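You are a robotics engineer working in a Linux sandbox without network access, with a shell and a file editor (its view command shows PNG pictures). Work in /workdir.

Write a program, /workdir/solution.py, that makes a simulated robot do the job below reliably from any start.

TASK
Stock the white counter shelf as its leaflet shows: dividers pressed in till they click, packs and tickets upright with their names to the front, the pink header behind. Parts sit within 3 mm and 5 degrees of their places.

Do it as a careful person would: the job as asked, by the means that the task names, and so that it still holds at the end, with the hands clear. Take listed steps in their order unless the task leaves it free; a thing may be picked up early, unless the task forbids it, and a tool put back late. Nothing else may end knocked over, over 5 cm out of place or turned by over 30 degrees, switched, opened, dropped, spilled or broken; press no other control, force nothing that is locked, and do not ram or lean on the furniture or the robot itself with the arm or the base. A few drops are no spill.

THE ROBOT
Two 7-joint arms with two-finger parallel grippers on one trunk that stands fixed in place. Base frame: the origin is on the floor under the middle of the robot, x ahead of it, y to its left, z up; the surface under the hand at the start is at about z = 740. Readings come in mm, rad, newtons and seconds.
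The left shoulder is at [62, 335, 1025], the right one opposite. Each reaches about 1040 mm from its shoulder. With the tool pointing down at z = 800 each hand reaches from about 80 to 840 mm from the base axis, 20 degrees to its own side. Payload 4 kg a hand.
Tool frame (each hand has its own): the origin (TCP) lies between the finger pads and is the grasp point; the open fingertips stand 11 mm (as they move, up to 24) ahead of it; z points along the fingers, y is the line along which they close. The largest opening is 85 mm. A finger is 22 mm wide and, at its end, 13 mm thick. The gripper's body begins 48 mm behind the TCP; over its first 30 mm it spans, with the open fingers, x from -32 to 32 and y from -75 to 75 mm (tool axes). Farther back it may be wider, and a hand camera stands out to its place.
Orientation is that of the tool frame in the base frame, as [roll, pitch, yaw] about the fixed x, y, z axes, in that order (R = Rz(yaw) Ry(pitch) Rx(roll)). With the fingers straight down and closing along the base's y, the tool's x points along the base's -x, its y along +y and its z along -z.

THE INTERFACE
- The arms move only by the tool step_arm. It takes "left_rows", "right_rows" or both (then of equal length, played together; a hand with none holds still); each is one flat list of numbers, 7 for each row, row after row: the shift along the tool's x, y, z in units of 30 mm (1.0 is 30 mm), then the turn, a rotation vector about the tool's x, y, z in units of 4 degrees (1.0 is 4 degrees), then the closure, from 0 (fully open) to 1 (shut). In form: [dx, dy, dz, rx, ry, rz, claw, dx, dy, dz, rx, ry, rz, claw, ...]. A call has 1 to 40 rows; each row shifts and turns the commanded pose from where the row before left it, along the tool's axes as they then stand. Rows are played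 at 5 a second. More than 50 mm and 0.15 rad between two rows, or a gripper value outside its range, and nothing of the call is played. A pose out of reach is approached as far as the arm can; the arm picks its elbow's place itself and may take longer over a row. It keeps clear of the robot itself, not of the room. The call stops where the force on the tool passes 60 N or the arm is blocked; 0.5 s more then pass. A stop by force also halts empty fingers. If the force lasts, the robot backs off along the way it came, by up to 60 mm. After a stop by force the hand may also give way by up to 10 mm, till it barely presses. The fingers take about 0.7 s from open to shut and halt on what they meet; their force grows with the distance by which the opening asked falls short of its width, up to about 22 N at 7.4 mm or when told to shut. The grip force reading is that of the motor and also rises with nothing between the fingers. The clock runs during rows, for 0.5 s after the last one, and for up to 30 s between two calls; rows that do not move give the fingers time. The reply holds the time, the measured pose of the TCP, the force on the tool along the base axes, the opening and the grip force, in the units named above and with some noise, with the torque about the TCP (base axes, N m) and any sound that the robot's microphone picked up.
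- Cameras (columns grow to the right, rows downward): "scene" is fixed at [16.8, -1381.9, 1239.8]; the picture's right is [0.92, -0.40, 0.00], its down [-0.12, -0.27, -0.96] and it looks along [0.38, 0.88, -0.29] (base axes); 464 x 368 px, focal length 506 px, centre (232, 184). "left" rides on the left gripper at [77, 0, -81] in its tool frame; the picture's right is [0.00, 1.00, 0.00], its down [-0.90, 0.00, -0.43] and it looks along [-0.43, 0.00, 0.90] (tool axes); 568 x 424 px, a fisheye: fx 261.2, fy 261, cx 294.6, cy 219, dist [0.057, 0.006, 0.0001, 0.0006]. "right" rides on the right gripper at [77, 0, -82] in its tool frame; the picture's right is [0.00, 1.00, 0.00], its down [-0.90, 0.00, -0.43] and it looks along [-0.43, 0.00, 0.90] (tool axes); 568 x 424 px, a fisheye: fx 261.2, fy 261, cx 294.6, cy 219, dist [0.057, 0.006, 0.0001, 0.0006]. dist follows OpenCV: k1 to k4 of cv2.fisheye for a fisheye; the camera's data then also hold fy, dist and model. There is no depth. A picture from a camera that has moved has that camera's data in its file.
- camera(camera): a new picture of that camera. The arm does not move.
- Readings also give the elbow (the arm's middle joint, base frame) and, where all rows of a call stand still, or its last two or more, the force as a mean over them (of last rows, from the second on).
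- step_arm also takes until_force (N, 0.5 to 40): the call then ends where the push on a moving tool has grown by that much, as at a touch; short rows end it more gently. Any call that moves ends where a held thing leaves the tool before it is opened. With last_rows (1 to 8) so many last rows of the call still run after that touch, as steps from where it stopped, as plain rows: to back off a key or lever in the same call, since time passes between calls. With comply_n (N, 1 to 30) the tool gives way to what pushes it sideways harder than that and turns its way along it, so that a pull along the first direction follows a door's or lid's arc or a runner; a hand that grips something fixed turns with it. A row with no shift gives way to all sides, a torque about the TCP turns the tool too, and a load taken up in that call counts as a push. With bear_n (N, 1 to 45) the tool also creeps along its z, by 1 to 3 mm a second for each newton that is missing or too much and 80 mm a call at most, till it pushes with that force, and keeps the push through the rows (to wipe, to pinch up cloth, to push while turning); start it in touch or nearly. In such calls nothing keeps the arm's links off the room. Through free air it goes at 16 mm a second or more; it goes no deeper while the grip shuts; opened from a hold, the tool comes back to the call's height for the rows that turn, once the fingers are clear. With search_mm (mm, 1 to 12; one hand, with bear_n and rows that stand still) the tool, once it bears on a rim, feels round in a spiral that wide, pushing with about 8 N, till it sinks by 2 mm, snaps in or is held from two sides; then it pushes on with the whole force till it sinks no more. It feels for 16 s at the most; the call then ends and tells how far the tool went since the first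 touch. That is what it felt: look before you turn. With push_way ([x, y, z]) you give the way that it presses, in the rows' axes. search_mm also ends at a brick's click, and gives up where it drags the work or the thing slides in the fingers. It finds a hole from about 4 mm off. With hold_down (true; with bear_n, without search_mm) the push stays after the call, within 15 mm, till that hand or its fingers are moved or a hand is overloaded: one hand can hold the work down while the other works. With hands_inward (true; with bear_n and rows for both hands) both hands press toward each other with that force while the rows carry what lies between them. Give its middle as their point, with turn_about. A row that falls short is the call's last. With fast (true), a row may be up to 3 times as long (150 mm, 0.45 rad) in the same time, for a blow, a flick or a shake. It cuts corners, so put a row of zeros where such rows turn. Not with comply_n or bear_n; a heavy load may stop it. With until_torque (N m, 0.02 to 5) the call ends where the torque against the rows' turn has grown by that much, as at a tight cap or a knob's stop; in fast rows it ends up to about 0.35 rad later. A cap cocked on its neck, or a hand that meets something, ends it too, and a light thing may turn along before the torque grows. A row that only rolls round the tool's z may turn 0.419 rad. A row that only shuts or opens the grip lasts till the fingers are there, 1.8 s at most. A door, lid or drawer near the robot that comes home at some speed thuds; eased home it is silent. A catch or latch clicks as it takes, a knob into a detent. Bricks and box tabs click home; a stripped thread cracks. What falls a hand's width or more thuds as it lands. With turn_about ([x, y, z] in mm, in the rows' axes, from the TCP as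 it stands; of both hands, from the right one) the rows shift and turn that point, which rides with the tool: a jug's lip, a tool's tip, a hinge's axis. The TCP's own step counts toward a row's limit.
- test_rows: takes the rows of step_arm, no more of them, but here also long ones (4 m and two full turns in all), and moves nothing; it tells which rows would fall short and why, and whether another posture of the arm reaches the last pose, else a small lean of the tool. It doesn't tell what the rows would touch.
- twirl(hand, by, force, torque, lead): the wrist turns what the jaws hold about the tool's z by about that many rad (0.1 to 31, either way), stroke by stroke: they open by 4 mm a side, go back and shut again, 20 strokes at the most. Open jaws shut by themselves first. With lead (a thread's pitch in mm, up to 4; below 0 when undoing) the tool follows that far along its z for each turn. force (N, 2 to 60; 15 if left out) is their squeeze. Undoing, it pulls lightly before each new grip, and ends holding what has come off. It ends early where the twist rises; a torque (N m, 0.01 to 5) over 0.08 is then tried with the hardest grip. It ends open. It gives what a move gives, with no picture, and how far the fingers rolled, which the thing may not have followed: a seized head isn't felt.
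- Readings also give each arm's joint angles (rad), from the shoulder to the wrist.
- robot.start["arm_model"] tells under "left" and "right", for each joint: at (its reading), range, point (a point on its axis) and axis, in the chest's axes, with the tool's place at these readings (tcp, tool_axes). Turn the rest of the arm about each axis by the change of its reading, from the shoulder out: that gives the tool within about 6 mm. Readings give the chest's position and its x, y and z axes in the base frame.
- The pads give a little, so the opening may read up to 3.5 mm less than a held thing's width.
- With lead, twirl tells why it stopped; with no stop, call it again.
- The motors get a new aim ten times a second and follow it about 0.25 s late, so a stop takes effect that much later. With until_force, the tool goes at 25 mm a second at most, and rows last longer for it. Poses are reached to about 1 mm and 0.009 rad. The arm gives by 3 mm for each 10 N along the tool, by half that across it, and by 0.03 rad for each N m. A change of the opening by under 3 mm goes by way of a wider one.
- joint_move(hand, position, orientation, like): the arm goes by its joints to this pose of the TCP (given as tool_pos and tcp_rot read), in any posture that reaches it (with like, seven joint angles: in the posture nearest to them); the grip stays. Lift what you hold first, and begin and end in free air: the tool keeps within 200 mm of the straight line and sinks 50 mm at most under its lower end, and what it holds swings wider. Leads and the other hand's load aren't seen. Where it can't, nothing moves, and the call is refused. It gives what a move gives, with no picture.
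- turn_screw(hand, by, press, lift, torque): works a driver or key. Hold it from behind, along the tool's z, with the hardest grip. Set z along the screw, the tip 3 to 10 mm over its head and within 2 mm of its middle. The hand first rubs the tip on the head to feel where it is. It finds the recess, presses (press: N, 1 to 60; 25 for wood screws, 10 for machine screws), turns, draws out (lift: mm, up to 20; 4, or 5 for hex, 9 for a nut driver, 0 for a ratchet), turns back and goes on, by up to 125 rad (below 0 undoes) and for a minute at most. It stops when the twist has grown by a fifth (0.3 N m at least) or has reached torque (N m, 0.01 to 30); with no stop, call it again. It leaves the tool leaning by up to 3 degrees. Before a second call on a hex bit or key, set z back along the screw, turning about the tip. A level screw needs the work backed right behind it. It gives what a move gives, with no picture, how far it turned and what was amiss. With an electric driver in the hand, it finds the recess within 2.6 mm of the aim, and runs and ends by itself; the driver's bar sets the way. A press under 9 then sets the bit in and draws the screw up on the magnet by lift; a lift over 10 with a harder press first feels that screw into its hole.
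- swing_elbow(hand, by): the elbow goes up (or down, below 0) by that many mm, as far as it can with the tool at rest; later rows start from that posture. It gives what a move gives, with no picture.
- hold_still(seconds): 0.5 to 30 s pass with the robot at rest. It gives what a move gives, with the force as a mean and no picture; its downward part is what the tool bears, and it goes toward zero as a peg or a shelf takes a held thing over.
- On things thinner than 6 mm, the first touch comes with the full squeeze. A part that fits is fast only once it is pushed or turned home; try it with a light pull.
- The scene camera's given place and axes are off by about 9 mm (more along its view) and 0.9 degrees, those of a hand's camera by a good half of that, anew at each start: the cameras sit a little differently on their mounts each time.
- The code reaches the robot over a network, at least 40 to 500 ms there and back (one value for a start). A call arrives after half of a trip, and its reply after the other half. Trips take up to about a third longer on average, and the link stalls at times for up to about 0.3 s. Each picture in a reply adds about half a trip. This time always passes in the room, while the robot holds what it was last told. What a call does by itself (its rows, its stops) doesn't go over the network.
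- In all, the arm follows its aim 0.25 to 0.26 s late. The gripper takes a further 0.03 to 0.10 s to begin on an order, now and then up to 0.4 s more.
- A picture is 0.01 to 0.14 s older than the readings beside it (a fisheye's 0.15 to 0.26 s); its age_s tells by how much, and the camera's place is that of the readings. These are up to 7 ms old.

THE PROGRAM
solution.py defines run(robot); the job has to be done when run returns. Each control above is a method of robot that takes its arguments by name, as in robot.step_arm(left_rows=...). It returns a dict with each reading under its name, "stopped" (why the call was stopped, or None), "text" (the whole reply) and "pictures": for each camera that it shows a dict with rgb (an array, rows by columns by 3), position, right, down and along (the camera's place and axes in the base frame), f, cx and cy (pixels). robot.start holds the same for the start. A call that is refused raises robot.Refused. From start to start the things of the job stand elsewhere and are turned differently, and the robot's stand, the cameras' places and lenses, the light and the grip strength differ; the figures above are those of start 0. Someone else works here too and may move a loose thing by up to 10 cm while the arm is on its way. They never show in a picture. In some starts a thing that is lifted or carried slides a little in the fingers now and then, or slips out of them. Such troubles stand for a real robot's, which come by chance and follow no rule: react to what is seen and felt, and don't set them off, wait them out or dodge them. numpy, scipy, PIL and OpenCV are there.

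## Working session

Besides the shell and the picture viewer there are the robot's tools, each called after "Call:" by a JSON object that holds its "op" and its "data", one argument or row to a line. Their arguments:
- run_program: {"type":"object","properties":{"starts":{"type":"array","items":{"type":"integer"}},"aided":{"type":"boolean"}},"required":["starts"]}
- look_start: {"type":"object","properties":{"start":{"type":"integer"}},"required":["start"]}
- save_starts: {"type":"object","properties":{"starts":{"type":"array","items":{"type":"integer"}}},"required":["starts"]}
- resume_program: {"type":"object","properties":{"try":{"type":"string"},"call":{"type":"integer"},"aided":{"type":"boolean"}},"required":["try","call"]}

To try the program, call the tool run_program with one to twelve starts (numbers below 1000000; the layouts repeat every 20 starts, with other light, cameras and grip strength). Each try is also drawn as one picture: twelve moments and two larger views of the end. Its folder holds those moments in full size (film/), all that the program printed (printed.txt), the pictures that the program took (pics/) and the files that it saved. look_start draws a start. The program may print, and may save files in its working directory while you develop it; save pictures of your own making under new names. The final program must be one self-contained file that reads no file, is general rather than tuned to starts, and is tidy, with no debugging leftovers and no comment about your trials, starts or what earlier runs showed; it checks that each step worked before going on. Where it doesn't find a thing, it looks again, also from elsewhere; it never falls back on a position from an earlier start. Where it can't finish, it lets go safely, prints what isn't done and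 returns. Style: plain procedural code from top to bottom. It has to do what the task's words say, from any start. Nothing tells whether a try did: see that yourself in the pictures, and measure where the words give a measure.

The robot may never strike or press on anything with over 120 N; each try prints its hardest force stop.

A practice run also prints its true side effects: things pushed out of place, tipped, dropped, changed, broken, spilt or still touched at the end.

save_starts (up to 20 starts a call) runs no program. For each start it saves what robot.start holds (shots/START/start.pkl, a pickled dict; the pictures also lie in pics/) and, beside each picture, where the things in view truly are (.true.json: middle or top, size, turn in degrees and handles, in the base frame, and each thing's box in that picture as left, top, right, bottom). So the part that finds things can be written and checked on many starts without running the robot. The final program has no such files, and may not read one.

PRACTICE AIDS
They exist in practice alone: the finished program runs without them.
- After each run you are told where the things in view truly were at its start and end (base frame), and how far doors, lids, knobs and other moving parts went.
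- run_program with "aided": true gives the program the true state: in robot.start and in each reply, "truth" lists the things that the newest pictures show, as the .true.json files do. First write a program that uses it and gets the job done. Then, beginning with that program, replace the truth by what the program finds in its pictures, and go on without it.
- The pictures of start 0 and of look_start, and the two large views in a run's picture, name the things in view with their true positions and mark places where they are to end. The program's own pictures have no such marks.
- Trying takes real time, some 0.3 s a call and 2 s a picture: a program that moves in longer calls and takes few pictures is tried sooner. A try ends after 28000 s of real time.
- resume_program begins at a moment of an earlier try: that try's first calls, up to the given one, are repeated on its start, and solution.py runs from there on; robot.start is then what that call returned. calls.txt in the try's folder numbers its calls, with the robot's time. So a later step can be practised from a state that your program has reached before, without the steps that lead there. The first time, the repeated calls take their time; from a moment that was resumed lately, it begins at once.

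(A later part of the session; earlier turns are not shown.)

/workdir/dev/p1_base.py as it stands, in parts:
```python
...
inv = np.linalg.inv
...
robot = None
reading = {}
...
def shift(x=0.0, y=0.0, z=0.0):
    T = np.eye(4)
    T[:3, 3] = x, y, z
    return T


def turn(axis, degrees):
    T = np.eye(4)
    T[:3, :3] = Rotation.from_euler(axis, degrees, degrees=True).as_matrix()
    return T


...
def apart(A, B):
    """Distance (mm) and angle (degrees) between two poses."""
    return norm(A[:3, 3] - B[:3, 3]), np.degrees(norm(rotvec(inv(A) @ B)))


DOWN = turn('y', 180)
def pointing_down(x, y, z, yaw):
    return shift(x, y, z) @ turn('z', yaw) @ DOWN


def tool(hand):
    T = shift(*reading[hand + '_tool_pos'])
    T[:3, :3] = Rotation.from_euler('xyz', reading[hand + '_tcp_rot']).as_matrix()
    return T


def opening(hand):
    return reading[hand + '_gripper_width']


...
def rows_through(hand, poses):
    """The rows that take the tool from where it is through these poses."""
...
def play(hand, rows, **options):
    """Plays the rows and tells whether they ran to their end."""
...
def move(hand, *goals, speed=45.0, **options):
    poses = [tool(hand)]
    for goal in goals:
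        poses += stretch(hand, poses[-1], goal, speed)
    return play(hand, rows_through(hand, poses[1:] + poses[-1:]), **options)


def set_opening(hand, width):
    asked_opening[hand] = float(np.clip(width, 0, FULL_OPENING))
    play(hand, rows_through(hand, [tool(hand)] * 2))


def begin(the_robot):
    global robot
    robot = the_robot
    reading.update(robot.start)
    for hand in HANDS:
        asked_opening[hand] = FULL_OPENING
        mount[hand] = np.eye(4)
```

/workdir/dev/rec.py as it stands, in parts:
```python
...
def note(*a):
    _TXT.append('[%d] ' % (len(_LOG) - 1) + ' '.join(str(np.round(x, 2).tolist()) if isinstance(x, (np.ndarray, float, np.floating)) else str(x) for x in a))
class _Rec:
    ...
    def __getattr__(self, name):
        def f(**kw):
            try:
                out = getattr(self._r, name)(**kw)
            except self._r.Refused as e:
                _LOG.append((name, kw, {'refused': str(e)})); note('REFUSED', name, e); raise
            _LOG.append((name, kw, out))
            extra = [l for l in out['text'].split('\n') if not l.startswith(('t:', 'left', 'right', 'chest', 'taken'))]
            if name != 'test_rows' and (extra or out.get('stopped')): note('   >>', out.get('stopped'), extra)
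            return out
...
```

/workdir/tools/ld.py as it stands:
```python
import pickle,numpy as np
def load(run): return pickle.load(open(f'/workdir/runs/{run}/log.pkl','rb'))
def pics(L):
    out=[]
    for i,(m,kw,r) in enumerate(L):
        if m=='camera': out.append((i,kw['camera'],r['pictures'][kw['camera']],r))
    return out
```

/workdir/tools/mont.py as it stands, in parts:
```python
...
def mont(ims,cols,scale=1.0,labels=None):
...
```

Call:
{"op": "run_program", "data": {
  "starts": [0],
  "aided": true
}}

```text
start 0: the program ran to its end; ended at 198 s after 129 calls; force stops 3, the hardest at 66 N; side effects: none; picture: runs/009_start0/film.png
truly, at the start (base frame, mm): counter shelf middle [505.0, -152.0, 785.0], turned -93.0 degrees; white travel pack middle [542.0, 261.0, 776.0], turned -68.0 degrees; white travel pack middle [412.0, -422.0, 776.0], turned 171.0 degrees; white lane ticket middle [287.0, -2.0, 766.0], turned -90.0 degrees; yellow travel pack middle [634.0, -508.0, 776.0], turned 81.0 degrees; yellow travel pack middle [440.0, 152.0, 776.0], turned 13.0 degrees; yellow lane ticket middle [287.0, 148.0, 766.0], turned -90.0 degrees; blue travel pack middle [447.0, -547.0, 776.0], turned -80.0 degrees; blue travel pack middle [552.0, 118.0, 776.0], turned -108.0 degrees; blue lane ticket middle [287.0, -77.0, 766.0], turned -90.0 degrees; black travel pack middle [444.0, 268.0, 776.0], turned 85.0 degrees; black travel pack middle [521.0, -431.0, 776.0], turned -60.0 degrees; black lane ticket middle [287.0, 73.0, 766.0], turned -90.0 degrees; pink header board middle [292.0, -475.0, 779.0], turned -90.0 degrees; lane divider middle [307.0, -185.0, 766.0], turned -103.0 degrees; lane divider middle [325.0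, -245.0, 766.0], turned -89.0 degrees
truly, at the end (base frame, mm): counter shelf middle [505.0, -152.0, 785.0], turned -93.0 degrees; white travel pack middle [542.0, 261.0, 776.0], turned -68.0 degrees; white travel pack middle [411.0, -423.0, 776.0], turned 171.0 degrees; white lane ticket middle [440.0, -4.0, 769.0], turned -93.0 degrees; yellow travel pack middle [634.0, -508.0, 776.0], turned 81.0 degrees; yellow travel pack middle [440.0, 152.0, 776.0], turned 13.0 degrees; yellow lane ticket middle [287.0, 148.0, 766.0], turned -90.0 degrees; blue travel pack middle [447.0, -547.0, 776.0], turned -80.0 degrees; blue travel pack middle [552.0, 118.0, 776.0], turned -108.0 degrees; blue lane ticket middle [287.0, -77.0, 766.0], turned -90.0 degrees; black travel pack middle [444.0, 268.0, 776.0], turned 85.0 degrees; black travel pack middle [521.0, -431.0, 776.0], turned -60.0 degrees; black lane ticket middle [287.0, 73.0, 766.0], turned -90.0 degrees; pink header board middle [575.0, -156.0, 846.0], turned -93.0 degrees; lane divider middle [508.0, -153.0, 811.0], turned -93.0 degrees; lane divider middle [510.0, -55.0, 805.0], turned -91.0 degrees
```

```bash
cd /workdir; cut -c1-260 runs/009_start0/notes.txt
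```

```text
[6] grip 3.0 17.0 [0.5, -0.2, -0.3]
[11]    >> stopped in row 3 (right hand): the force on the tool passed its limit at 63 N (the readings are from after the stop); the commanded pose is now the measured one ['stops so far: 1, the hardest at 63 N', 'stopped in row 3 (right hand): the force on th
[12]    >> None ['stops so far: 1, the hardest at 63 N']
[13]    >> None ['stops so far: 1, the hardest at 63 N']
[14]    >> stopped in row 3 (right hand): the force on the tool passed its limit at 66 N (the readings are from after the stop); the commanded pose is now the measured one ['stops so far: 2, the hardest at 66 N', 'stopped in row 3 (right hand): the force on th
[14] settled 4 (np.float64(12.1273451340349), np.float64(0.7016488023500329))
[16]    >> None ['stops so far: 2, the hardest at 66 N']
[16] z [-0.12, 2.32, 33.2] [-6.2, -5.2, 30.0] [-0.3, -0.12, 0.05]
[17]    >> None ['stops so far: 2, the hardest at 66 N']
[17] z [-0.3, 2.29, 32.81] [-8.8, -8.2, 57.0] [-0.39, -0.17, 0.08]
[18]    >> None ['stops so far: 2, the hardest at 66 N']
[19]    >> None ['stops so far: 2, the hardest at 66 N']
[21]    >> None ['stops so far: 2, the hardest at 66 N']
[22]    >> None ['stops so far: 2, the hardest at 66 N']
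[23]    >> None ['stops so far: 2, the hardest at 66 N']
[25]    >> None ['stops so far: 2, the hardest at 66 N']
[25] grip 3.0 17.5 [0.1, 1.3, -0.1]
[26]    >> None ['stops so far: 2, the hardest at 66 N']
[28]    >> None ['stops so far: 2, the hardest at 66 N']
[29]    >> None ['stops so far: 2, the hardest at 66 N']
[30]    >> None ['stops so far: 2, the hardest at 66 N']
[31]    >> None ['stops so far: 2, the hardest at 66 N']
[32]    >> stopped in row 3 (right hand): the force on the tool passed its limit at 62 N (the readings are from after the stop); the commanded pose is now the measured one ['stops so far: 3, the hardest at 66 N', 'stopped in row 3 (right hand): the force on th
[33]    >> None ['stops so far: 3, the hardest at 66 N']
[33] settled 4 (np.float64(6.892531211899651), np.float64(0.5625877211181598))
[35]    >> None ['stops so far: 3, the hardest at 66 N']
[35] z [-97.24, 0.8, 28.2] [-8.0, -1.7, 30.6] [-0.32, -0.12, 0.41]
[36]    >> None ['stops so far: 3, the hardest at 66 N']
[36] z [-97.25, 0.7, 28.1] [-11.8, -4.9, 43.8] [-0.38, -0.05, 0.34]
[37]    >> None ['stops so far: 3, the hardest at 66 N']
[38]    >> None ['stops so far: 3, the hardest at 66 N']
[39] {'name': 'white travel pack', 'centre': [412.0, -422.0, 776.0], 'size': [84.0, 44.0, 71.0], 'yaw': 171.0, 'tilt': 0, 'foot_top_z': [740.0, 811.0]}
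[40]    >> None ['stops so far: 3, the hardest at 66 N']
[41]    >> None ['stops so far: 3, the hardest at 66 N']
[42]    >> None ['stops so far: 3, the hardest at 66 N']
[43]    >> None ['stops so far: 3, the hardest at 66 N']
[43] pack z 80 43.9 21.7 [0.8, 0.6, 0.1]
[45]    >> None ['stops so far: 3, the hardest at 66 N']
[46]    >> None ['stops so far: 3, the hardest at 66 N']
[47]    >> None ['stops so far: 3, the hardest at 66 N']
[47] pack z 75 43.7 21.8 [-0.3, -0.6, -0.2]
[49]    >> None ['stops so far: 3, the hardest at 66 N']
[50]    >> None ['stops so far: 3, the hardest at 66 N']
[51]    >> None ['stops so far: 3, the hardest at 66 N']
[51] pack z 70 43.6 21.7 [0.5, 0.9, 2.7]
[53]    >> None ['stops so far: 3, the hardest at 66 N']
[54]    >> None ['stops so far: 3, the hardest at 66 N']
[55]    >> None ['stops so far: 3, the hardest at 66 N']
[55] pack z 60 43.1 21.3 [-0.2, 0.5, 0.4]
[57]    >> None ['stops so far: 3, the hardest at 66 N']
[58]    >> None ['stops so far: 3, the hardest at 66 N']
[59]    >> None ['stops so far: 3, the hardest at 66 N']
[59] pack z 45 43.6 22.1 [0.5, 0.3, -0.7]
[61]    >> None ['stops so far: 3, the hardest at 66 N']
[62]    >> None ['stops so far: 3, the hardest at 66 N']
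[62] {'name': 'white lane ticket', 'centre': [287.0, -2.0, 766.0], 'size': [56.0, 3.0, 36.0], 'yaw': -90.0, 'tilt': 0, 'foot_top_z': [748.0, 784.0]}
[63]    >> None ['stops so far: 3, the hardest at 66 N']
[64]    >> None ['stops so far: 3, the hardest at 66 N']
[65]    >> None ['stops so far: 3, the hardest at 66 N']
[67]    >> None ['stops so far: 3, the hardest at 66 N']
[67] ticket 56.0 21.3 [-0.1, 0.2, -0.2]
[68]    >> None ['stops so far: 3, the hardest at 66 N']
[70]    >> None ['stops so far: 3, the hardest at 66 N']
[71]    >> None ['stops so far: 3, the hardest at 66 N']
[72]    >> None ['stops so far: 3, the hardest at 66 N']
[73]    >> None ['stops so far: 3, the hardest at 66 N']
[74]    >> None ['stops so far: 3, the hardest at 66 N']
[75]    >> None ['stops so far: 3, the hardest at 66 N']
[75] settled 4 (np.float64(0.5368162670618541), np.float64(0.3060955835407206))
[77]    >> None ['stops so far: 3, the hardest at 66 N']
[77] z [-144.0, -74.75, 21.7] [-0.2, 0.0, -0.3] [-0.02, -0.01, -0.03]
[78]    >> None ['stops so far: 3, the hardest at 66 N']
[78] z [-144.32, -75.63, 22.0] [-0.1, 1.2, -0.5] [-0.04, 0.03, -0.02]
[79]    >> None ['stops so far: 3, the hardest at 66 N']
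[79] z [-144.1, -73.95, 20.5] [0.4, -0.9, 0.0] [0.01, 0.02, -0.02]
[80]    >> None ['stops so far: 3, the hardest at 66 N']
[80] z [-143.42, -74.94, 19.4] [1.7, 0.8, -0.4] [0.05, -0.07, 0.03]
[81]    >> None ['stops so far: 3, the hardest at 66 N']
[81] z [-143.91, -74.6, 18.2] [1.8, -0.8, 1.0] [-0.04, -0.09, 0.05]
[82]    >> None ['stops so far: 3, the hardest at 66 N']
[82] z [-143.89, -74.7, 17.5] [2.5, -1.3, 1.1] [-0.03, -0.07, 0.09]
[83]    >> None ['stops so far: 3, the hardest at 66 N']
[83] z [-143.81, -74.69, 17.0] [4.4, -1.3, 1.2] [-0.05, -0.1, 0.11]
[84]    >> None ['stops so far: 3, the hardest at 66 N']
[84] z [-144.0, -74.53, 14.6] [4.2, -1.1, 1.7] [-0.05, -0.12, 0.14]
[85]    >> None ['stops so far: 3, the hardest at 66 N']
[85] z [-143.9, -74.67, 14.3] [4.2, -1.2, 2.1] [-0.06, -0.13, 0.13]
[86]    >> None ['stops so far: 3, the hardest at 66 N']
[86] z [-143.85, -74.95, 13.0] [3.5, -1.0, 0.2] [-0.04, -0.16, 0.13]
[87]    >> None ['stops so far: 3, the hardest at 66 N']
[87] z [-143.84, -74.99, 12.7] [3.7, -2.6, -0.7] [-0.09, -0.08, 0.14]
[88]    >> None ['stops so far: 3, the hardest at 66 N']
[88] z [-143.86, -74.85, 12.5] [3.3, -0.7, 1.9] [-0.06, -0.12, 0.12]
[89]    >> None ['stops so far: 3, the hardest at 66 N']
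[89] z [-143.76, -75.01, 12.0] [5.0, -2.5, 3.4] [-0.15, -0.18, 0.12]
[90]    >> None ['stops so far: 3, the hardest at 66 N']
[90] z [-143.75, -75.05, 11.9] [3.0, -3.0, 6.5] [0.05, -0.26, 0.25]
[91]    >> None ['stops so far: 3, the hardest at 66 N']
[92]    >> None ['stops so far: 3, the hardest at 66 N']
[93] {'name': 'pink header board', 'centre': [292.0, -475.0, 779.0], 'size': [180.0, 4.0, 62.0], 'yaw': -90.0, 'tilt': 0, 'foot_top_z': [748.0, 810.0]}
[94]    >> None ['stops so far: 3, the hardest at 66 N']
[95]    >> None ['stops so far: 3, the hardest at 66 N']
[96]    >> None ['stops so far: 3, the hardest at 66 N']
[98]    >> None ['stops so far: 3, the hardest at 66 N']
[98] header 4.2 18.1 [0.5, -0.2, -0.3]
[99]    >> None ['stops so far: 3, the hardest at 66 N']
[101]    >> None ['stops so far: 3, the hardest at 66 N']
[102]    >> None ['stops so far: 3, the hardest at 66 N']
[103]    >> None ['stops so far: 3, the hardest at 66 N']
[104]    >> None ['stops so far: 3, the hardest at 66 N']
[105]    >> None ['stops so far: 3, the hardest at 66 N']
[106]    >> None ['stops so far: 3, the hardest at 66 N']
[106] settled 4 (np.float64(0.22739355434534353), np.float64(0.24719601603289745))
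[108]    >> None ['stops so far: 3, the hardest at 66 N']
[108] z [-0.27, 67.85, 92.5] [0.4, 0.2, -1.1] [-0.02, -0.01, 0.0]
[109]    >> None ['stops so far: 3, the hardest at 66 N']
[109] z [0.22, 68.28, 90.6] [-0.1, -0.7, -0.1] [-0.01, -0.03, 0.03]
[110]    >> None ['stops so far: 3, the hardest at 66 N']
[110] z [0.28, 68.39, 89.7] [0.0, -0.7, 1.2] [0.09, 0.01, 0.01]
[111]    >> None ['stops so far: 3, the hardest at 66 N']
[111] z [0.53, 67.25, 87.0] [-0.2, -3.2, -0.1] [-0.05, -0.04, -0.05]
[112]    >> None ['stops so far: 3, the hardest at 66 N']
[112] z [0.81, 67.77, 86.4] [-0.3, -3.3, 0.3] [-0.13, 0.0, -0.05]
[113]    >> None ['stops so far: 3, the hardest at 66 N']
[113] z [0.81, 67.67, 86.8] [-0.7, -3.3, 0.5] [-0.21, -0.01, -0.05]
[114]    >> None ['stops so far: 3, the hardest at 66 N']
[114] z [0.74, 67.58, 85.6] [0.2, -4.2, 0.6] [-0.14, -0.01, 0.05]
[115]    >> None ['stops so far: 3, the hardest at 66 N']
[115] z [0.77, 68.03, 84.6] [-2.3, -4.7, 1.3] [-0.13, 0.07, -0.02]
[116]    >> None ['stops so far: 3, the hardest at 66 N']
[116] z [0.41, 68.26, 83.8] [-0.8, -7.1, 2.3] [-0.16, 0.06, -0.04]
[117]    >> None ['stops so far: 3, the hardest at 66 N']
[117] z [0.46, 68.36, 83.7] [-2.3, -5.9, 1.4] [-0.16, 0.07, 0.01]
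[118]    >> None ['stops so far: 3, the hardest at 66 N']
[118] z [0.69, 68.1, 80.7] [-1.3, -6.5, 1.1] [-0.18, -0.03, 0.03]
[119]    >> None ['stops so far: 3, the hardest at 66 N']
[119] z [0.61, 67.81, 80.6] [0.1, -6.2, -0.3] [-0.2, 0.0, -0.04]
[120]    >> None ['stops so far: 3, the hardest at 66 N']
[120] z [0.49, 68.2, 79.1] [-0.9, -8.9, 2.9] [-0.17, 0.03, 0.01]
[121]    >> None ['stops so far: 3, the hardest at 66 N']
[121] z [0.49, 68.17, 79.2] [0.7, -8.0, 1.5] [-0.24, 0.02, -0.07]
[122]    >> None ['stops so far: 3, the hardest at 66 N']
[122] z [0.5, 68.19, 78.6] [0.8, -10.1, 2.6] [-0.25, 0.0, -0.1]
[123]    >> None ['stops so far: 3, the hardest at 66 N']
[123] z [0.45, 67.38, 75.0] [0.2, -10.5, 3.1] [-0.24, -0.03, -0.06]
[124]    >> None ['stops so far: 3, the hardest at 66 N']
[124] z [0.44, 67.84, 75.8] [-0.4, -11.4, 2.2] [-0.27, 0.0, -0.04]
[125]    >> None ['stops so far: 3, the hardest at 66 N']
[125] z [0.53, 67.9, 75.2] [-1.8, -10.5, 3.8] [-0.18, 0.05, 0.08]
[126]    >> None ['stops so far: 3, the hardest at 66 N']
[126] z [0.52, 68.0, 75.1] [-1.3, -11.9, 6.7] [-0.13, 0.08, 0.06]
[127]    >> None ['stops so far: 3, the hardest at 66 N']
[128]    >> None ['stops so far: 3, the hardest at 66 N']
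```

View /workdir/runs/009_start0/film.png

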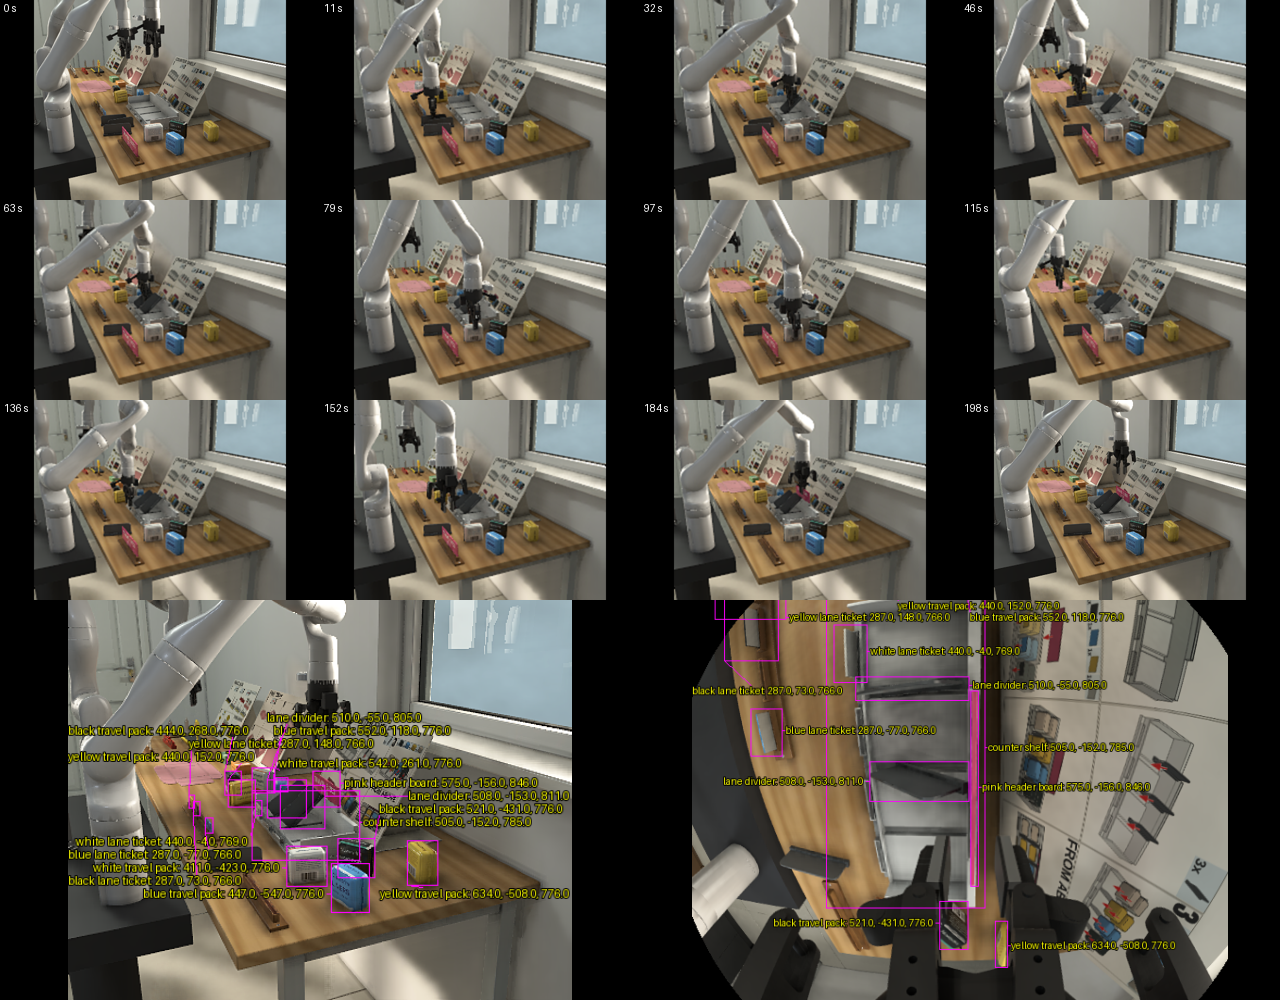

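```bash
cd /workdir; python - <<'E'
import sys;sys.path.insert(0,'tools')
from ld import *;from mont import mont;import cv2
L=load('009_start0');P=pics(L)
print([p[0] for p in P]); print(L[11][2]['text'])
cv2.imwrite('view/a.png',mont([P[i][2]['rgb'][...,::-1] for i in (0,1,2,3,8,10,13,14,15,17,18,19)],3,1,[str(P[i][0]) for i in (0,1,2,3,8,10,13,14,15,17,18,19)]))
E
```

```text
[5, 8, 15, 20, 24, 27, 34, 39, 44, 48, 52, 56, 60, 66, 69, 76, 93, 97, 100, 107, 129]
t: 23.1
left_tool_pos: [330.9, 430.3, 1021.6]
left_tcp_rot: [-3.14, -0.004, -2.36]
left_ft_force: [0.2, 0.5, 1.1]
left_wrist_torque: [0.01, 0.01, 0.02]
left_gripper_width: 85.1
left_grasp_force: 0.1
left_joint angles: [-0.276, -0.01, 0.086, 1.953, -0.002, 1.201, 2.723]
left_elbow: [56.3, 334.3, 1448.5]
right_tool_pos: [508.5, -151.9, 821.5]
right_tcp_rot: [-3.138, 0.024, 3.084]
right_ft_force: [-2.0, -2.0, 4.9]
right_wrist_torque: [0.0, -0.02, 0.02]
right_gripper_width: 3.0
right_grasp_force: 17.4
right_joint angles: [-0.171, 0.902, -0.965, 1.689, 0.881, 1.021, 1.974]
right_elbow: [380.1, -392.3, 1289.9]
right joints allow a turn about the tool's z of: [6.283, -1.222]
chest position: [0.0, 0.1, 1024.8]
chest axes: [[1.0, 0.0, 0.0001], [0.0, 1.0, 0.0], [-0.0001, 0.0, 1.0]]
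stops so far: 1, the hardest at 63 N
stopped in row 3 (right hand): the force on the tool passed its limit at 63 N (the readings are from after the stop); the commanded pose is now the measured one
```

View /workdir/view/a.png

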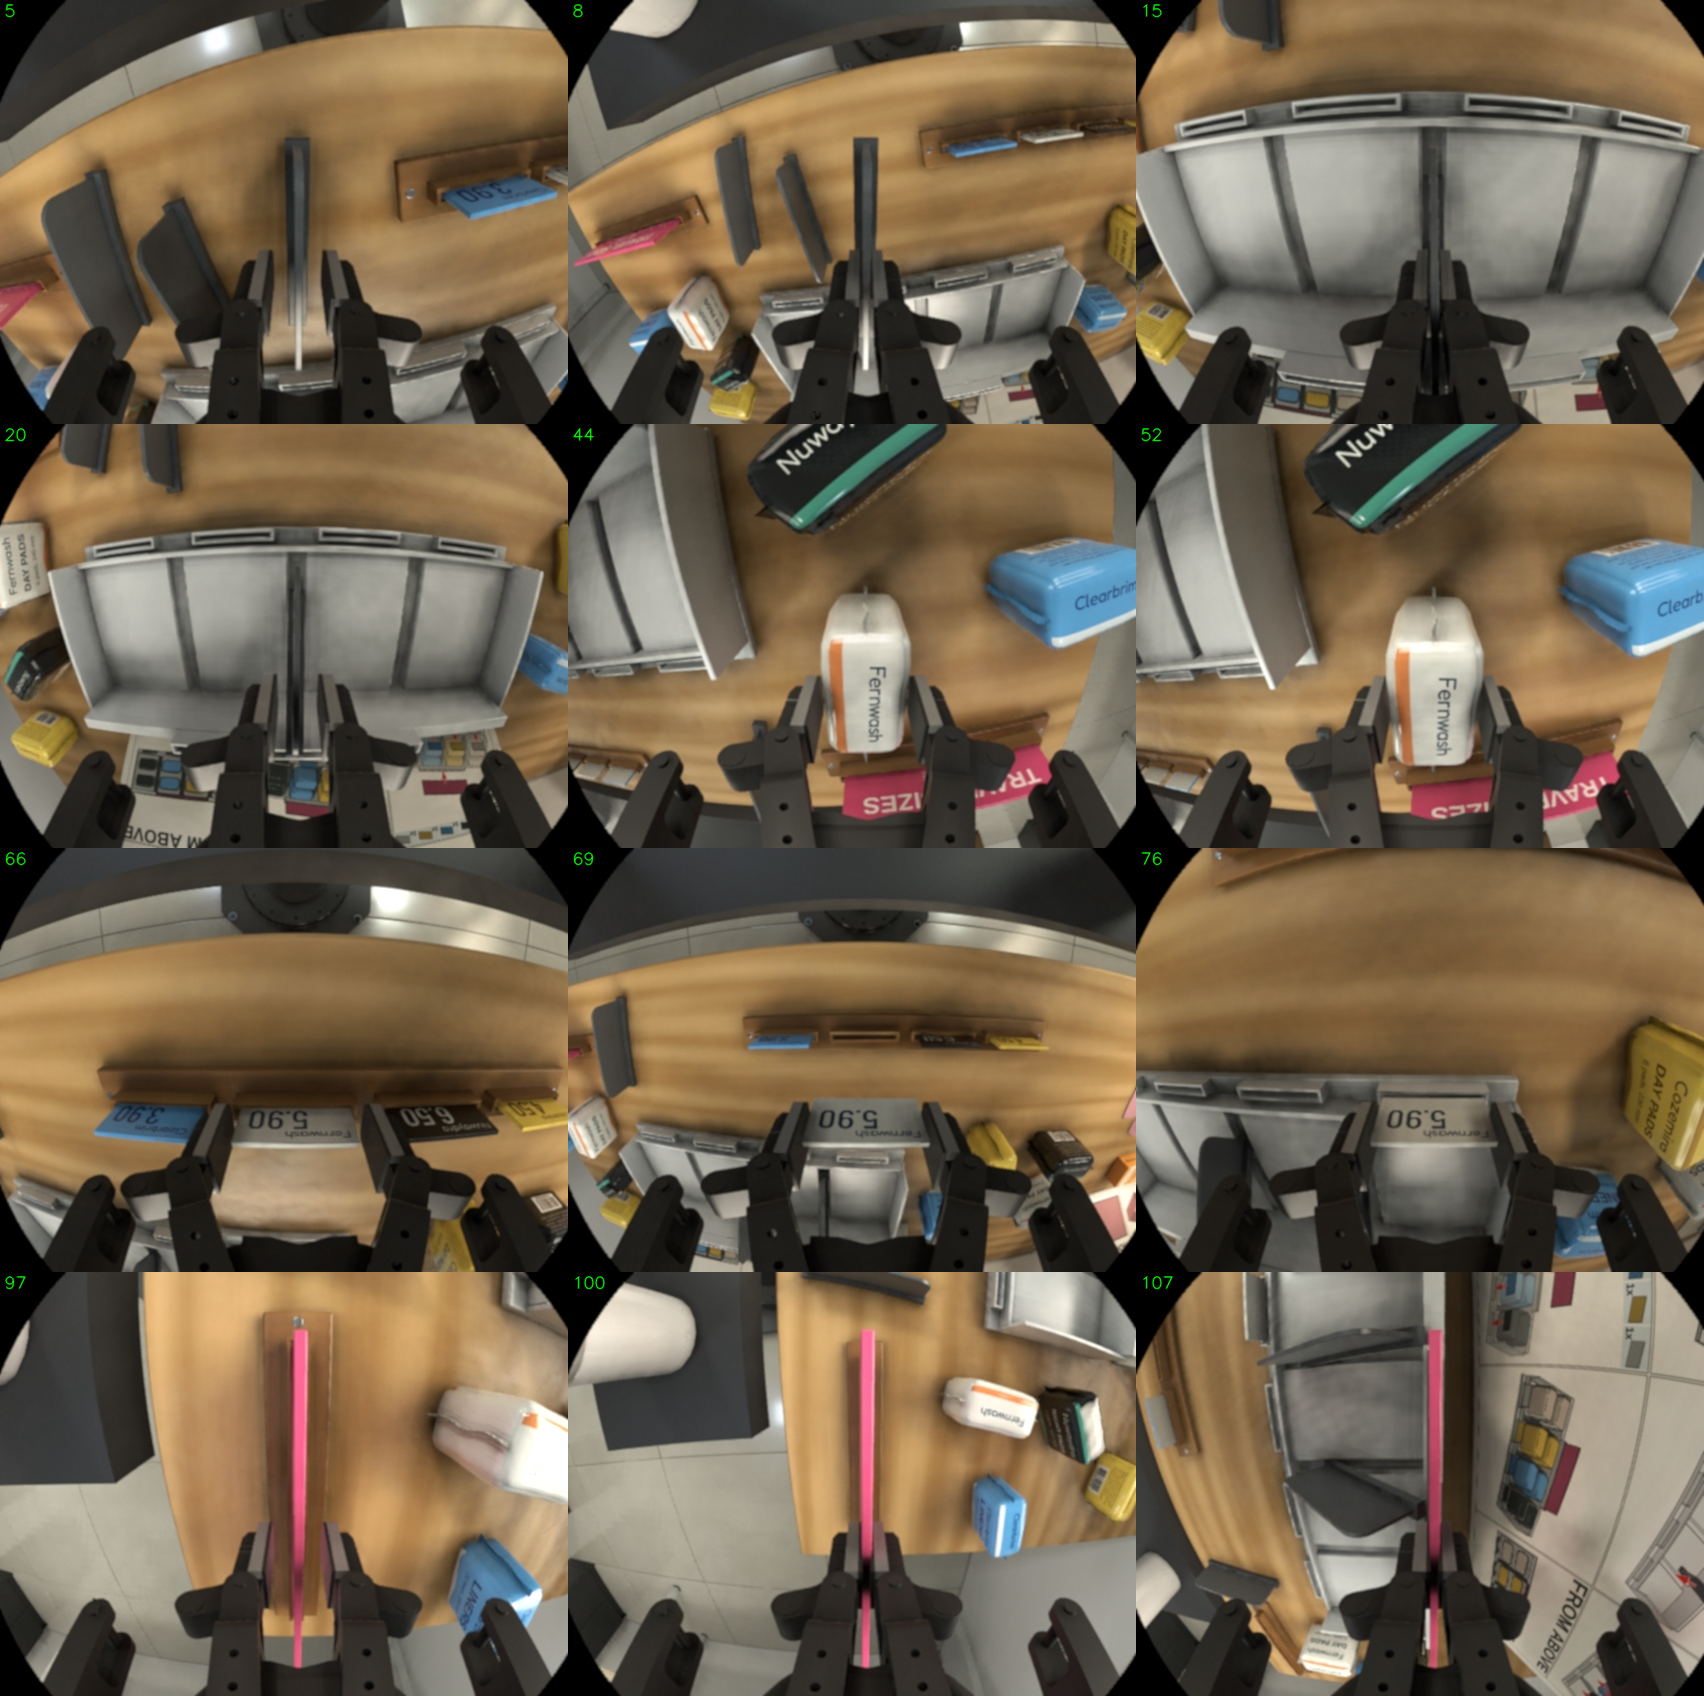

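```bash
cd /workdir; python - <<'E'
s=open('dev/rec.py').read()
s=s.replace("('t:', 'left', 'right', 'chest', 'taken')","('t:', 'left', 'right', 'chest', 'taken', 'stops so far', 'stopped in')")
open('dev/rec.py','w').write(s)
E
cat > dev/x6.py <<'E'
def F(h): return np.array(reading[h+'_ft_force'])
def settle(h,G,tol=0.4):
    for k in range(5):
        if apart(tool(h),G)[0]<tol and apart(tool(h),G)[1]<0.35: break
        move(h,G)
    note('settled',k,np.array(apart(tool(h),G)))
def nudge(h,d,n=1,still=2,**kw):
    A=tool(h); ps=[shift(*(np.array(d)*(i+1)/n))@A for i in range(n)]
    return play(h,rows_through(h,ps+ps[-1:]*still),**kw)
def run(r):
    begin(r); h='right'
    T=r.start['truth']
    S=shift(506.85,-151.6,740)@turn('z',-93.12)
    def pose(t,z=None): return shift(t['centre'][0],t['centre'][1],t['foot_top_z'][0])@turn('z',t['yaw'])
    def st(tag): note(tag,(inv(S)@tool(h)@inv(g))[:3,3],F(h)@S[:3,:3],np.array(reading[h+'_wrist_torque'])@S[:3,:3],opening(h))
    move('left',pointing_down(330,430,1020,45))
    D=[t for t in T if 'divider' in t['name']]
    for t,u in zip(D,(0,96)):
        g=shift(0,0,48)@turn('z',90)@DOWN
        G=pose(t)@g
        set_opening(h,24)
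        move(h,shift(z=100)@G); move(h,G); settle(h,G)
        set_opening(h,0)
        move(h,shift(z=110)@G); robot.camera(camera=h)
        P=S@shift(u,-7,31)@g
        move(h,shift(z=90)@P,P); settle(h,P); 
        if u==0:
            nudge(h,S[:3,1]*5,3); st('v')
            for k in range(12):
                nudge(h,S[:3,1]*.6); st('v')
                if F(h)@S[:3,1]<-14: break
            settle(h,S@shift(u,0,31)@g); st('back')
            nudge(h,[0,0,-8],8,0,until_force=4); st('z'); robot.camera(camera=h)
            for k in range(30):
                nudge(h,[0,0,-1]); st('z')
                if F(h)[2]>32: break
        else:
            settle(h,S@shift(u,0,31)@g); st('back')
            nudge(h,[0,0,-30],15,0,until_force=3); st('z')
            nudge(h,[0,0,-20],20,0,until_force=30); st('z')
        set_opening(h,20); move(h,shift(z=90)@P); robot.camera(camera=h)
    t=[t for t in T if 'blue travel' in t['name'] and t['centre'][1]<-250][0]; note(t)
    for z in (90,87,84):
        g=shift(0,0,z)@DOWN;G=pose(t)@g
        set_opening(h,65); move(h,shift(z=60)@G) if z==90 else None; move(h,G); settle(h,G); set_opening(h,0); note('pack z',z,opening(h),reading[h+'_grasp_force'],F(h))
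    move(h,shift(z=130)@G); robot.camera(camera=h)
    P=S@shift(48,24,22)@g
    move(h,shift(z=100)@P); settle(h,shift(z=100)@P); move(h,P,speed=10); settle(h,P); st('pack'); robot.camera(camera=h)
    nudge(h,S[:3,1]*2,2); st('v')
    for k in range(12):
        nudge(h,S[:3,1]*.6); st('v')
        if F(h)@S[:3,1]<-5: break
    settle(h,S@shift(48,27,22)@g)
    nudge(h,[0,0,-8],8,0,until_force=3); st('z')
    set_opening(h,47.5); st('open'); robot.camera(camera=h)
    move(h,shift(z=20)@tool(h),speed=5); st('up')
    move(h,shift(z=60)@tool(h)); robot.camera(camera=h)
    t=[t for t in T if 'white travel' in t['name'] and t['centre'][1]<-250][0]; note(t)
    g=shift(0,0,80)@DOWN;G=pose(t)@g
    set_opening(h,65); move(h,shift(z=100)@G); move(h,G); settle(h,G); set_opening(h,0)
    move(h,shift(z=130)@G); robot.camera(camera=h)
    P=S@shift(48,-32,22)@g
    move(h,shift(z=100)@P); settle(h,shift(z=100)@P); move(h,P,speed=10); settle(h,P); st('pack'); robot.camera(camera=h)
    for k in range(8):
        nudge(h,S[:3,1]*.6); st('v')
    nudge(h,[0,0,-8],8,0,until_force=3); st('z')
    set_opening(h,47.5); st('open'); robot.camera(camera=h)
    move(h,shift(z=20)@tool(h),speed=5); st('up')
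    move(h,shift(z=60)@tool(h)); robot.camera(camera=h)
E
cat dev/p1_base.py dev/x6.py dev/rec.py > solution.py
```

```text
(no output)
```

Call:
{"op": "run_program", "data": {
  "starts": [0],
  "aided": true
}}

```text
start 0: the program ran to its end; ended at 281 s after 195 calls; force stops 0; side effects: none; picture: runs/010_start0/film.png
truly, at the start (base frame, mm): counter shelf middle [505.0, -152.0, 785.0], turned -93.0 degrees; white travel pack middle [542.0, 261.0, 776.0], turned -68.0 degrees; white travel pack middle [412.0, -422.0, 776.0], turned 171.0 degrees; white lane ticket middle [287.0, -2.0, 766.0], turned -90.0 degrees; yellow travel pack middle [634.0, -508.0, 776.0], turned 81.0 degrees; yellow travel pack middle [440.0, 152.0, 776.0], turned 13.0 degrees; yellow lane ticket middle [287.0, 148.0, 766.0], turned -90.0 degrees; blue travel pack middle [447.0, -547.0, 776.0], turned -80.0 degrees; blue travel pack middle [552.0, 118.0, 776.0], turned -108.0 degrees; blue lane ticket middle [287.0, -77.0, 766.0], turned -90.0 degrees; black travel pack middle [444.0, 268.0, 776.0], turned 85.0 degrees; black travel pack middle [521.0, -431.0, 776.0], turned -60.0 degrees; black lane ticket middle [287.0, 73.0, 766.0], turned -90.0 degrees; pink header board middle [292.0, -475.0, 779.0], turned -90.0 degrees; lane divider middle [307.0, -185.0, 766.0], turned -103.0 degrees; lane divider middle [325.0, -245.0, 766.0], turned -89.0 degrees
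truly, at the end (base frame, mm): counter shelf middle [505.0, -152.0, 785.0], turned -93.0 degrees; white travel pack middle [542.0, 261.0, 776.0], turned -68.0 degrees; white travel pack middle [475.0, -197.0, 800.0], turned -92.0 degrees; white lane ticket middle [287.0, -2.0, 766.0], turned -90.0 degrees; yellow travel pack middle [634.0, -508.0, 776.0], turned 81.0 degrees; yellow travel pack middle [440.0, 152.0, 776.0], turned 13.0 degrees; yellow lane ticket middle [287.0, 148.0, 766.0], turned -90.0 degrees; blue travel pack middle [514.0, -301.0, 800.0], turned -47.0 degrees; blue travel pack middle [552.0, 118.0, 776.0], turned -108.0 degrees; blue lane ticket middle [287.0, -77.0, 766.0], turned -90.0 degrees; black travel pack middle [444.0, 268.0, 776.0], turned 85.0 degrees; black travel pack middle [521.0, -431.0, 776.0], turned -60.0 degrees; black lane ticket middle [287.0, 73.0, 766.0], turned -90.0 degrees; pink header board middle [292.0, -475.0, 779.0], turned -90.0 degrees; lane divider middle [507.0, -152.0, 777.0], turned -93.0 degrees; lane divider middle [502.0, -249.0, 785.0], turned -92.0 degrees
```

```bash
cd /workdir; cut -c1-260 runs/010_start0/notes.txt
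```

```text
[9] settled 4 [0.55, 0.33]
[18] settled 4 [0.96, 0.37]
[19] v [-0.18, -1.65, 31.9] [-0.11, 0.19, 0.1] [0.01, 0.02, -0.04] 3.4
[20] v [0.18, -0.83, 31.6] [0.4, 0.02, -0.9] [0.0, 0.0, 0.03] 3.4
[21] v [0.18, -0.83, 31.7] [-0.4, -0.02, -1.1] [0.02, -0.03, 0.02] 3.4
[22] v [-0.07, -0.04, 31.7] [-0.4, 0.08, 0.2] [-0.01, 0.01, 0.01] 3.4
[23] v [0.13, -0.02, 31.9] [-0.38, -2.22, 0.2] [-0.07, 0.02, 0.04] 3.4
[24] v [0.41, 0.24, 32.4] [-0.52, -1.53, 0.0] [-0.14, 0.01, 0.01] 3.4
[25] v [0.4, 0.24, 32.4] [-0.49, -5.74, 0.8] [-0.14, -0.01, -0.01] 3.4
[26] v [0.4, 0.24, 32.3] [0.16, -4.7, 0.1] [-0.14, 0.0, -0.02] 3.4
[27] v [0.3, 0.23, 32.1] [-0.74, -4.85, 1.1] [-0.18, -0.02, -0.05] 3.4
[28] v [0.26, 0.13, 32.1] [0.09, -7.11, 0.4] [-0.2, -0.01, -0.05] 3.4
[29] v [0.49, 0.15, 32.0] [0.03, -7.81, 1.1] [-0.25, -0.0, 0.02] 3.4
[30] v [0.34, 0.14, 31.8] [-0.88, -7.76, 0.7] [-0.21, -0.0, -0.03] 3.4
[31] v [0.29, 0.19, 31.7] [0.26, -10.2, 1.9] [-0.29, 0.0, -0.04] 3.4
[36] settled 4 [0.45, 0.28]
[36] back [0.01, 0.41, 31.2] [0.64, -4.47, -1.1] [-0.24, -0.0, 0.02] 3.4
[37]    >> stopped in row 5 (right hand): the force on the tool changed by as much as was asked; the commanded pose now lies on the row's line, as far along as the tool got []
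[37] z [0.06, 0.49, 30.6] [0.42, -3.98, 0.1] [-0.12, -0.04, -0.05] 3.4
[39] z [-0.05, 0.54, 30.2] [0.59, -7.18, 2.3] [-0.17, -0.03, -0.03] 3.4
[40] z [-0.39, 0.27, 28.7] [-0.39, -5.63, 0.9] [-0.12, -0.05, -0.02] 3.4
[41] z [-0.44, 0.32, 28.4] [0.17, -6.8, 2.9] [-0.14, -0.02, -0.03] 3.4
[42] z [-0.55, 0.61, 27.9] [1.43, -7.83, 2.0] [-0.17, -0.04, -0.03] 3.4
[43] z [-1.0, 0.39, 26.7] [1.31, -7.44, 2.3] [-0.14, -0.03, -0.03] 3.4
[44] z [-1.0, 0.39, 25.3] [0.03, -6.01, 2.2] [-0.14, 0.02, -0.01] 3.4
[45] z [-1.11, 0.59, 23.8] [0.48, -8.89, 2.5] [-0.19, 0.01, -0.03] 3.4
[46] z [-1.11, 0.59, 23.5] [0.42, -7.79, 2.7] [-0.21, -0.01, 0.0] 3.4
[47] z [-1.0, 0.4, 23.1] [1.16, -8.35, 2.0] [-0.19, -0.02, 0.02] 3.4
[48] z [-0.71, 0.52, 22.6] [-1.17, -7.88, 2.4] [-0.17, 0.05, 0.1] 3.4
[49] z [-0.4, 0.43, 21.3] [-0.05, -8.31, 2.5] [-0.19, -0.0, 0.03] 3.4
[50] z [-0.76, 0.61, 19.5] [-0.03, -6.81, 1.5] [-0.11, -0.02, -0.03] 3.4
[51] z [-0.95, 0.4, 17.9] [0.31, -5.69, 2.1] [-0.14, -0.04, 0.01] 3.4
[52] z [-0.55, 0.51, 17.1] [0.16, -6.6, 2.3] [-0.12, 0.02, 0.01] 3.4
[53] z [-0.45, 0.52, 16.8] [-0.23, -6.82, 3.7] [-0.17, -0.01, 0.02] 3.4
[54] z [-0.45, 0.62, 16.6] [0.73, -7.97, 4.8] [-0.08, -0.01, 0.01] 3.4
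[55] z [-0.05, 0.57, 16.1] [2.87, -8.56, 7.8] [-0.16, -0.13, 0.02] 3.4
[56] z [0.56, 0.56, 12.8] [2.41, -5.58, 2.3] [-0.14, -0.1, -0.01] 3.4
[57] z [0.42, 0.41, 12.4] [0.93, -6.06, 1.3] [-0.17, -0.02, 0.02] 3.4
[58] z [0.42, 0.41, 11.4] [-0.4, -7.33, 2.8] [-0.17, -0.05, -0.04] 3.4
[59]    >> None ['heard: snap']
[59] z [0.51, 0.37, 10.9] [1.36, -6.64, 4.7] [-0.16, -0.01, -0.01] 3.4
[60] z [0.68, -0.02, 10.5] [1.33, -9.74, 6.4] [-0.23, -0.02, -0.01] 3.4
[61] z [0.68, -0.02, 10.5] [2.56, -8.47, 4.9] [-0.27, -0.06, -0.03] 3.4
[62] z [0.68, 0.07, 10.5] [2.78, -8.76, 7.2] [-0.27, -0.01, -0.04] 3.4
[63] z [0.68, 0.07, 10.5] [3.1, -9.14, 8.8] [-0.29, -0.02, -0.03] 3.4
[64] z [0.68, 0.07, 10.5] [3.01, -9.35, 12.3] [-0.28, -0.02, 0.05] 3.4
[65] z [0.75, 0.72, 9.7] [5.35, -10.02, 15.6] [-0.21, -0.04, -0.01] 3.4
[66] z [0.65, 0.81, 9.7] [4.85, -9.95, 14.5] [-0.2, -0.06, -0.02] 3.4
[67] z [1.03, 1.34, 8.5] [3.91, -9.3, 15.1] [-0.22, -0.04, -0.01] 3.4
[68] z [0.7, 1.87, 7.8] [4.36, -8.37, 16.9] [-0.16, -0.1, 0.01] 3.4
[79] settled 4 [0.73, 0.34]
[88] settled 4 [1.47, 0.24]
[91] settled 3 [0.3, 0.31]
[91] back [95.77, 0.1, 30.9] [1.36, 0.78, -0.1] [0.07, -0.13, -0.11] 3.0
[92]    >> stopped in row 3 (right hand): the force on the tool changed by as much as was asked; the commanded pose now lies on the row's line, as far along as the tool got []
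[92] z [95.76, -0.71, 29.5] [1.25, -0.93, -0.3] [-0.1, -0.08, -0.05] 3.0
[93] z [95.91, 2.74, 18.31] [2.69, 0.35, 18.6] [-0.01, -0.15, -0.09] 3.0
[96] {'name': 'blue travel pack', 'centre': [447.0, -547.0, 776.0], 'size': [84.0, 44.0, 71.0], 'yaw': -80.0, 'tilt': 0, 'foot_top_z': [740.0, 811.0]}
[104] settled 4 [0.42, 0.24]
[105] pack z 90 0.0 12.5 [0.5, 0.0, 9.7]
[112] settled 4 [0.71, 0.12]
[113] pack z 87 24.5 10.0 [1.3, 0.5, 11.3]
[120] settled 4 [0.66, 0.37]
[121] pack z 84 43.8 21.8 [-0.5, 0.3, 0.2]
[124]    >> stopped in row 10 (right hand): the held thing left the tool; the commanded pose is now the measured one ['heard: thud']
[129] settled 4 [1.23, 0.34]
[132] settled 2 [0.39, 0.13]
[132] pack [47.59, 24.04, 22.3] [0.4, -0.08, -0.2] [-0.03, 0.03, 0.0] 0.1
[134] v [46.47, 24.47, 22.1] [-0.16, -0.81, -0.1] [0.0, -0.02, 0.02] 0.1
[135] v [45.9, 25.65, 22.2] [0.33, -0.58, 1.2] [-0.01, -0.0, 0.03] 0.1
[136] v [46.14, 26.76, 22.2] [-0.62, 0.27, 0.0] [-0.01, 0.01, -0.03] 0.1
[137] v [46.14, 26.76, 22.2] [-0.07, -0.6, -0.8] [-0.02, 0.02, 0.0] 0.1
[138] v [46.69, 27.79, 22.4] [-1.04, -1.06, -1.1] [-0.02, 0.02, 0.0] 0.1
[139] v [46.69, 27.79, 22.5] [-0.08, -0.3, -1.0] [-0.04, -0.01, 0.0] 0.1
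[140] v [46.22, 28.97, 22.3] [-0.01, 0.1, -0.1] [-0.04, -0.01, -0.02] 0.1
[141] v [46.37, 29.88, 22.1] [0.92, -0.35, 0.0] [0.01, -0.01, -0.01] 0.1
[142] v [46.37, 29.88, 22.2] [0.1, 0.01, -0.1] [-0.01, 0.03, 0.01] 0.1
[143] v [46.72, 30.8, 22.1] [0.22, -0.39, 0.4] [0.0, 0.0, 0.01] 0.1
[144] v [46.93, 30.61, 21.2] [-0.91, 0.15, 0.6] [0.02, 0.03, 0.02] 0.1
[145] v [46.16, 31.97, 21.2] [0.48, 0.43, 0.5] [0.02, 0.02, 0.02] 0.1
[146] v [47.17, 31.72, 21.4] [0.49, 0.23, -0.9] [0.02, -0.01, -0.04] 0.1
[151] settled 4 [0.85, 0.66]
[152] z [47.75, 25.41, 14.2] [-0.09, -0.11, -0.1] [0.0, -0.01, 0.02] 0.1
[153] open [47.58, 25.41, 14.2] [-0.09, -0.21, 0.3] [0.04, 0.03, -0.01] 47.3
[155] up [47.88, 25.43, 33.0] [-0.84, 0.76, -0.4] [0.01, 0.01, -0.02] 47.3
[157] {'name': 'white travel pack', 'centre': [412.0, -422.0, 776.0], 'size': [84.0, 44.0, 71.0], 'yaw': 171.0, 'tilt': 0, 'foot_top_z': [740.0, 811.0]}
[165] settled 4 [1.08, 0.23]
[174] settled 4 [0.61, 0.17]
[180] settled 4 [2.44, 0.29]
[180] pack [46.86, -32.59, 20.1] [2.16, 0.72, 7.4] [0.05, 0.14, -0.01] 43.5
[182] v [46.29, -32.65, 20.0] [0.42, -0.38, 9.2] [-0.03, 0.21, 0.02] 43.5
[183] v [46.18, -32.56, 19.8] [0.29, 0.12, 7.5] [-0.01, 0.2, -0.01] 43.5
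[184] v [46.06, -32.49, 19.8] [1.89, -1.6, 9.5] [-0.03, 0.19, 0.06] 43.5
[185] v [46.05, -32.19, 19.7] [1.49, -1.62, 10.5] [-0.07, 0.19, 0.0] 43.5
[186] v [46.13, -31.88, 19.4] [0.67, -1.27, 9.7] [-0.06, 0.15, 0.04] 43.5
[187] v [46.02, -31.69, 19.4] [1.11, -1.94, 7.7] [-0.04, 0.16, 0.0] 43.5
[188] v [46.19, -31.18, 19.3] [1.33, -0.53, 8.2] [-0.06, 0.18, 0.02] 43.5
[189] v [46.08, -30.98, 19.2] [1.52, -2.12, 8.5] [-0.03, 0.16, 0.04] 43.5
[190]    >> stopped in row 4 (right hand): the force on the tool changed by as much as was asked; the commanded pose now lies on the row's line, as far along as the tool got []
[190] z [46.26, -30.88, 19.3] [1.8, 0.1, 0.7] [0.0, -0.01, -0.02] 43.5
[191] open [45.24, -30.63, 19.4] [0.52, -0.37, -0.2] [-0.02, -0.0, -0.04] 47.5
[193] up [46.14, -28.68, 39.3] [0.37, 0.62, 0.0] [-0.03, -0.01, 0.03] 47.5
```

```bash
cd /workdir; python - <<'E'
import sys;sys.path.insert(0,'tools')
from ld import *;from mont import mont;import cv2
L=load('010_start0');P=pics(L)
for i in list(range(119,128))+[90,91,92,93,94,95,96]:
    m,kw,r=L[i]
    print(i,m,r.get('t'),r.get('right_tool_pos'),[(t['name'][:5],t['centre'],t['yaw'],t['tilt']) for t in r.get('truth',[]) if (t['name'].startswith('blue tr') and t['centre'][1]<0 and i>100) or (i<100 and 'div' in t['name'])])
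print([p[0] for p in P])
cv2.imwrite('view/a.png',mont([p[2]['rgb'][...,::-1] for p in P][:6]+[p[2]['rgb'][...,::-1] for p in P][-3:],3,1))
E
```

```text
119 step_arm 174.1 [446.0, -546.5, 824.7] [('blue ', [441.0, -550.0, 776.0], -79.0, 0)]
120 step_arm 175.3 [447.2, -546.8, 824.6] [('blue ', [441.0, -550.0, 776.0], -79.0, 0)]
121 step_arm 176.7 [447.1, -546.7, 824.8] [('blue ', [447.0, -549.0, 776.0], -80.0, 0)]
122 step_arm 179.3 [445.5, -547.7, 954.2] [('blue ', [446.0, -550.0, 905.0], -80.0, 1)]
123 camera None None [('blue ', [446.0, -550.0, 905.0], -80.0, 1)]
124 step_arm 182.0 [516.5, -263.9, 946.5] [('blue ', [515.0, -294.0, 811.0], -88.0, 55)]
125 step_arm 184.2 [529.7, -205.7, 944.9] [('blue ', [515.0, -294.0, 811.0], -88.0, 55)]
126 step_arm 185.8 [527.5, -200.9, 947.2] [('blue ', [515.0, -294.0, 811.0], -88.0, 55)]
127 step_arm 187.0 [528.0, -200.2, 945.8] [('blue ', [515.0, -294.0, 811.0], -88.0, 55)]
90 step_arm 126.1 [502.7, -247.2, 819.9] [('lane ', [507.0, -152.0, 777.0], -93.0, 0), ('lane ', [502.0, -247.0, 789.0], -93.0, 7)]
91 step_arm 127.3 [501.5, -247.2, 818.9] [('lane ', [507.0, -152.0, 777.0], -93.0, 0), ('lane ', [501.0, -247.0, 788.0], -93.0, 7)]
92 step_arm 128.4 [500.8, -246.9, 817.5] [('lane ', [507.0, -152.0, 777.0], -93.0, 0), ('lane ', [500.0, -247.0, 787.0], -93.0, 7)]
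93 step_arm 133.0 [503.6, -247.4, 806.3] [('lane ', [507.0, -152.0, 777.0], -93.0, 0), ('lane ', [502.0, -248.0, 785.0], -93.0, 8)]
94 step_arm 135.2 [503.5, -247.6, 806.6] [('lane ', [507.0, -152.0, 777.0], -93.0, 0), ('lane ', [502.0, -248.0, 785.0], -93.0, 8)]
95 step_arm 137.8 [494.0, -248.0, 900.2] [('lane ', [507.0, -152.0, 777.0], -93.0, 0), ('lane ', [502.0, -248.0, 785.0], -93.0, 8)]
96 camera None None [('lane ', [507.0, -152.0, 777.0], -93.0, 0), ('lane ', [502.0, -248.0, 785.0], -93.0, 8)]
[12, 38, 71, 82, 96, 123, 133, 154, 157, 168, 181, 192, 195]
```

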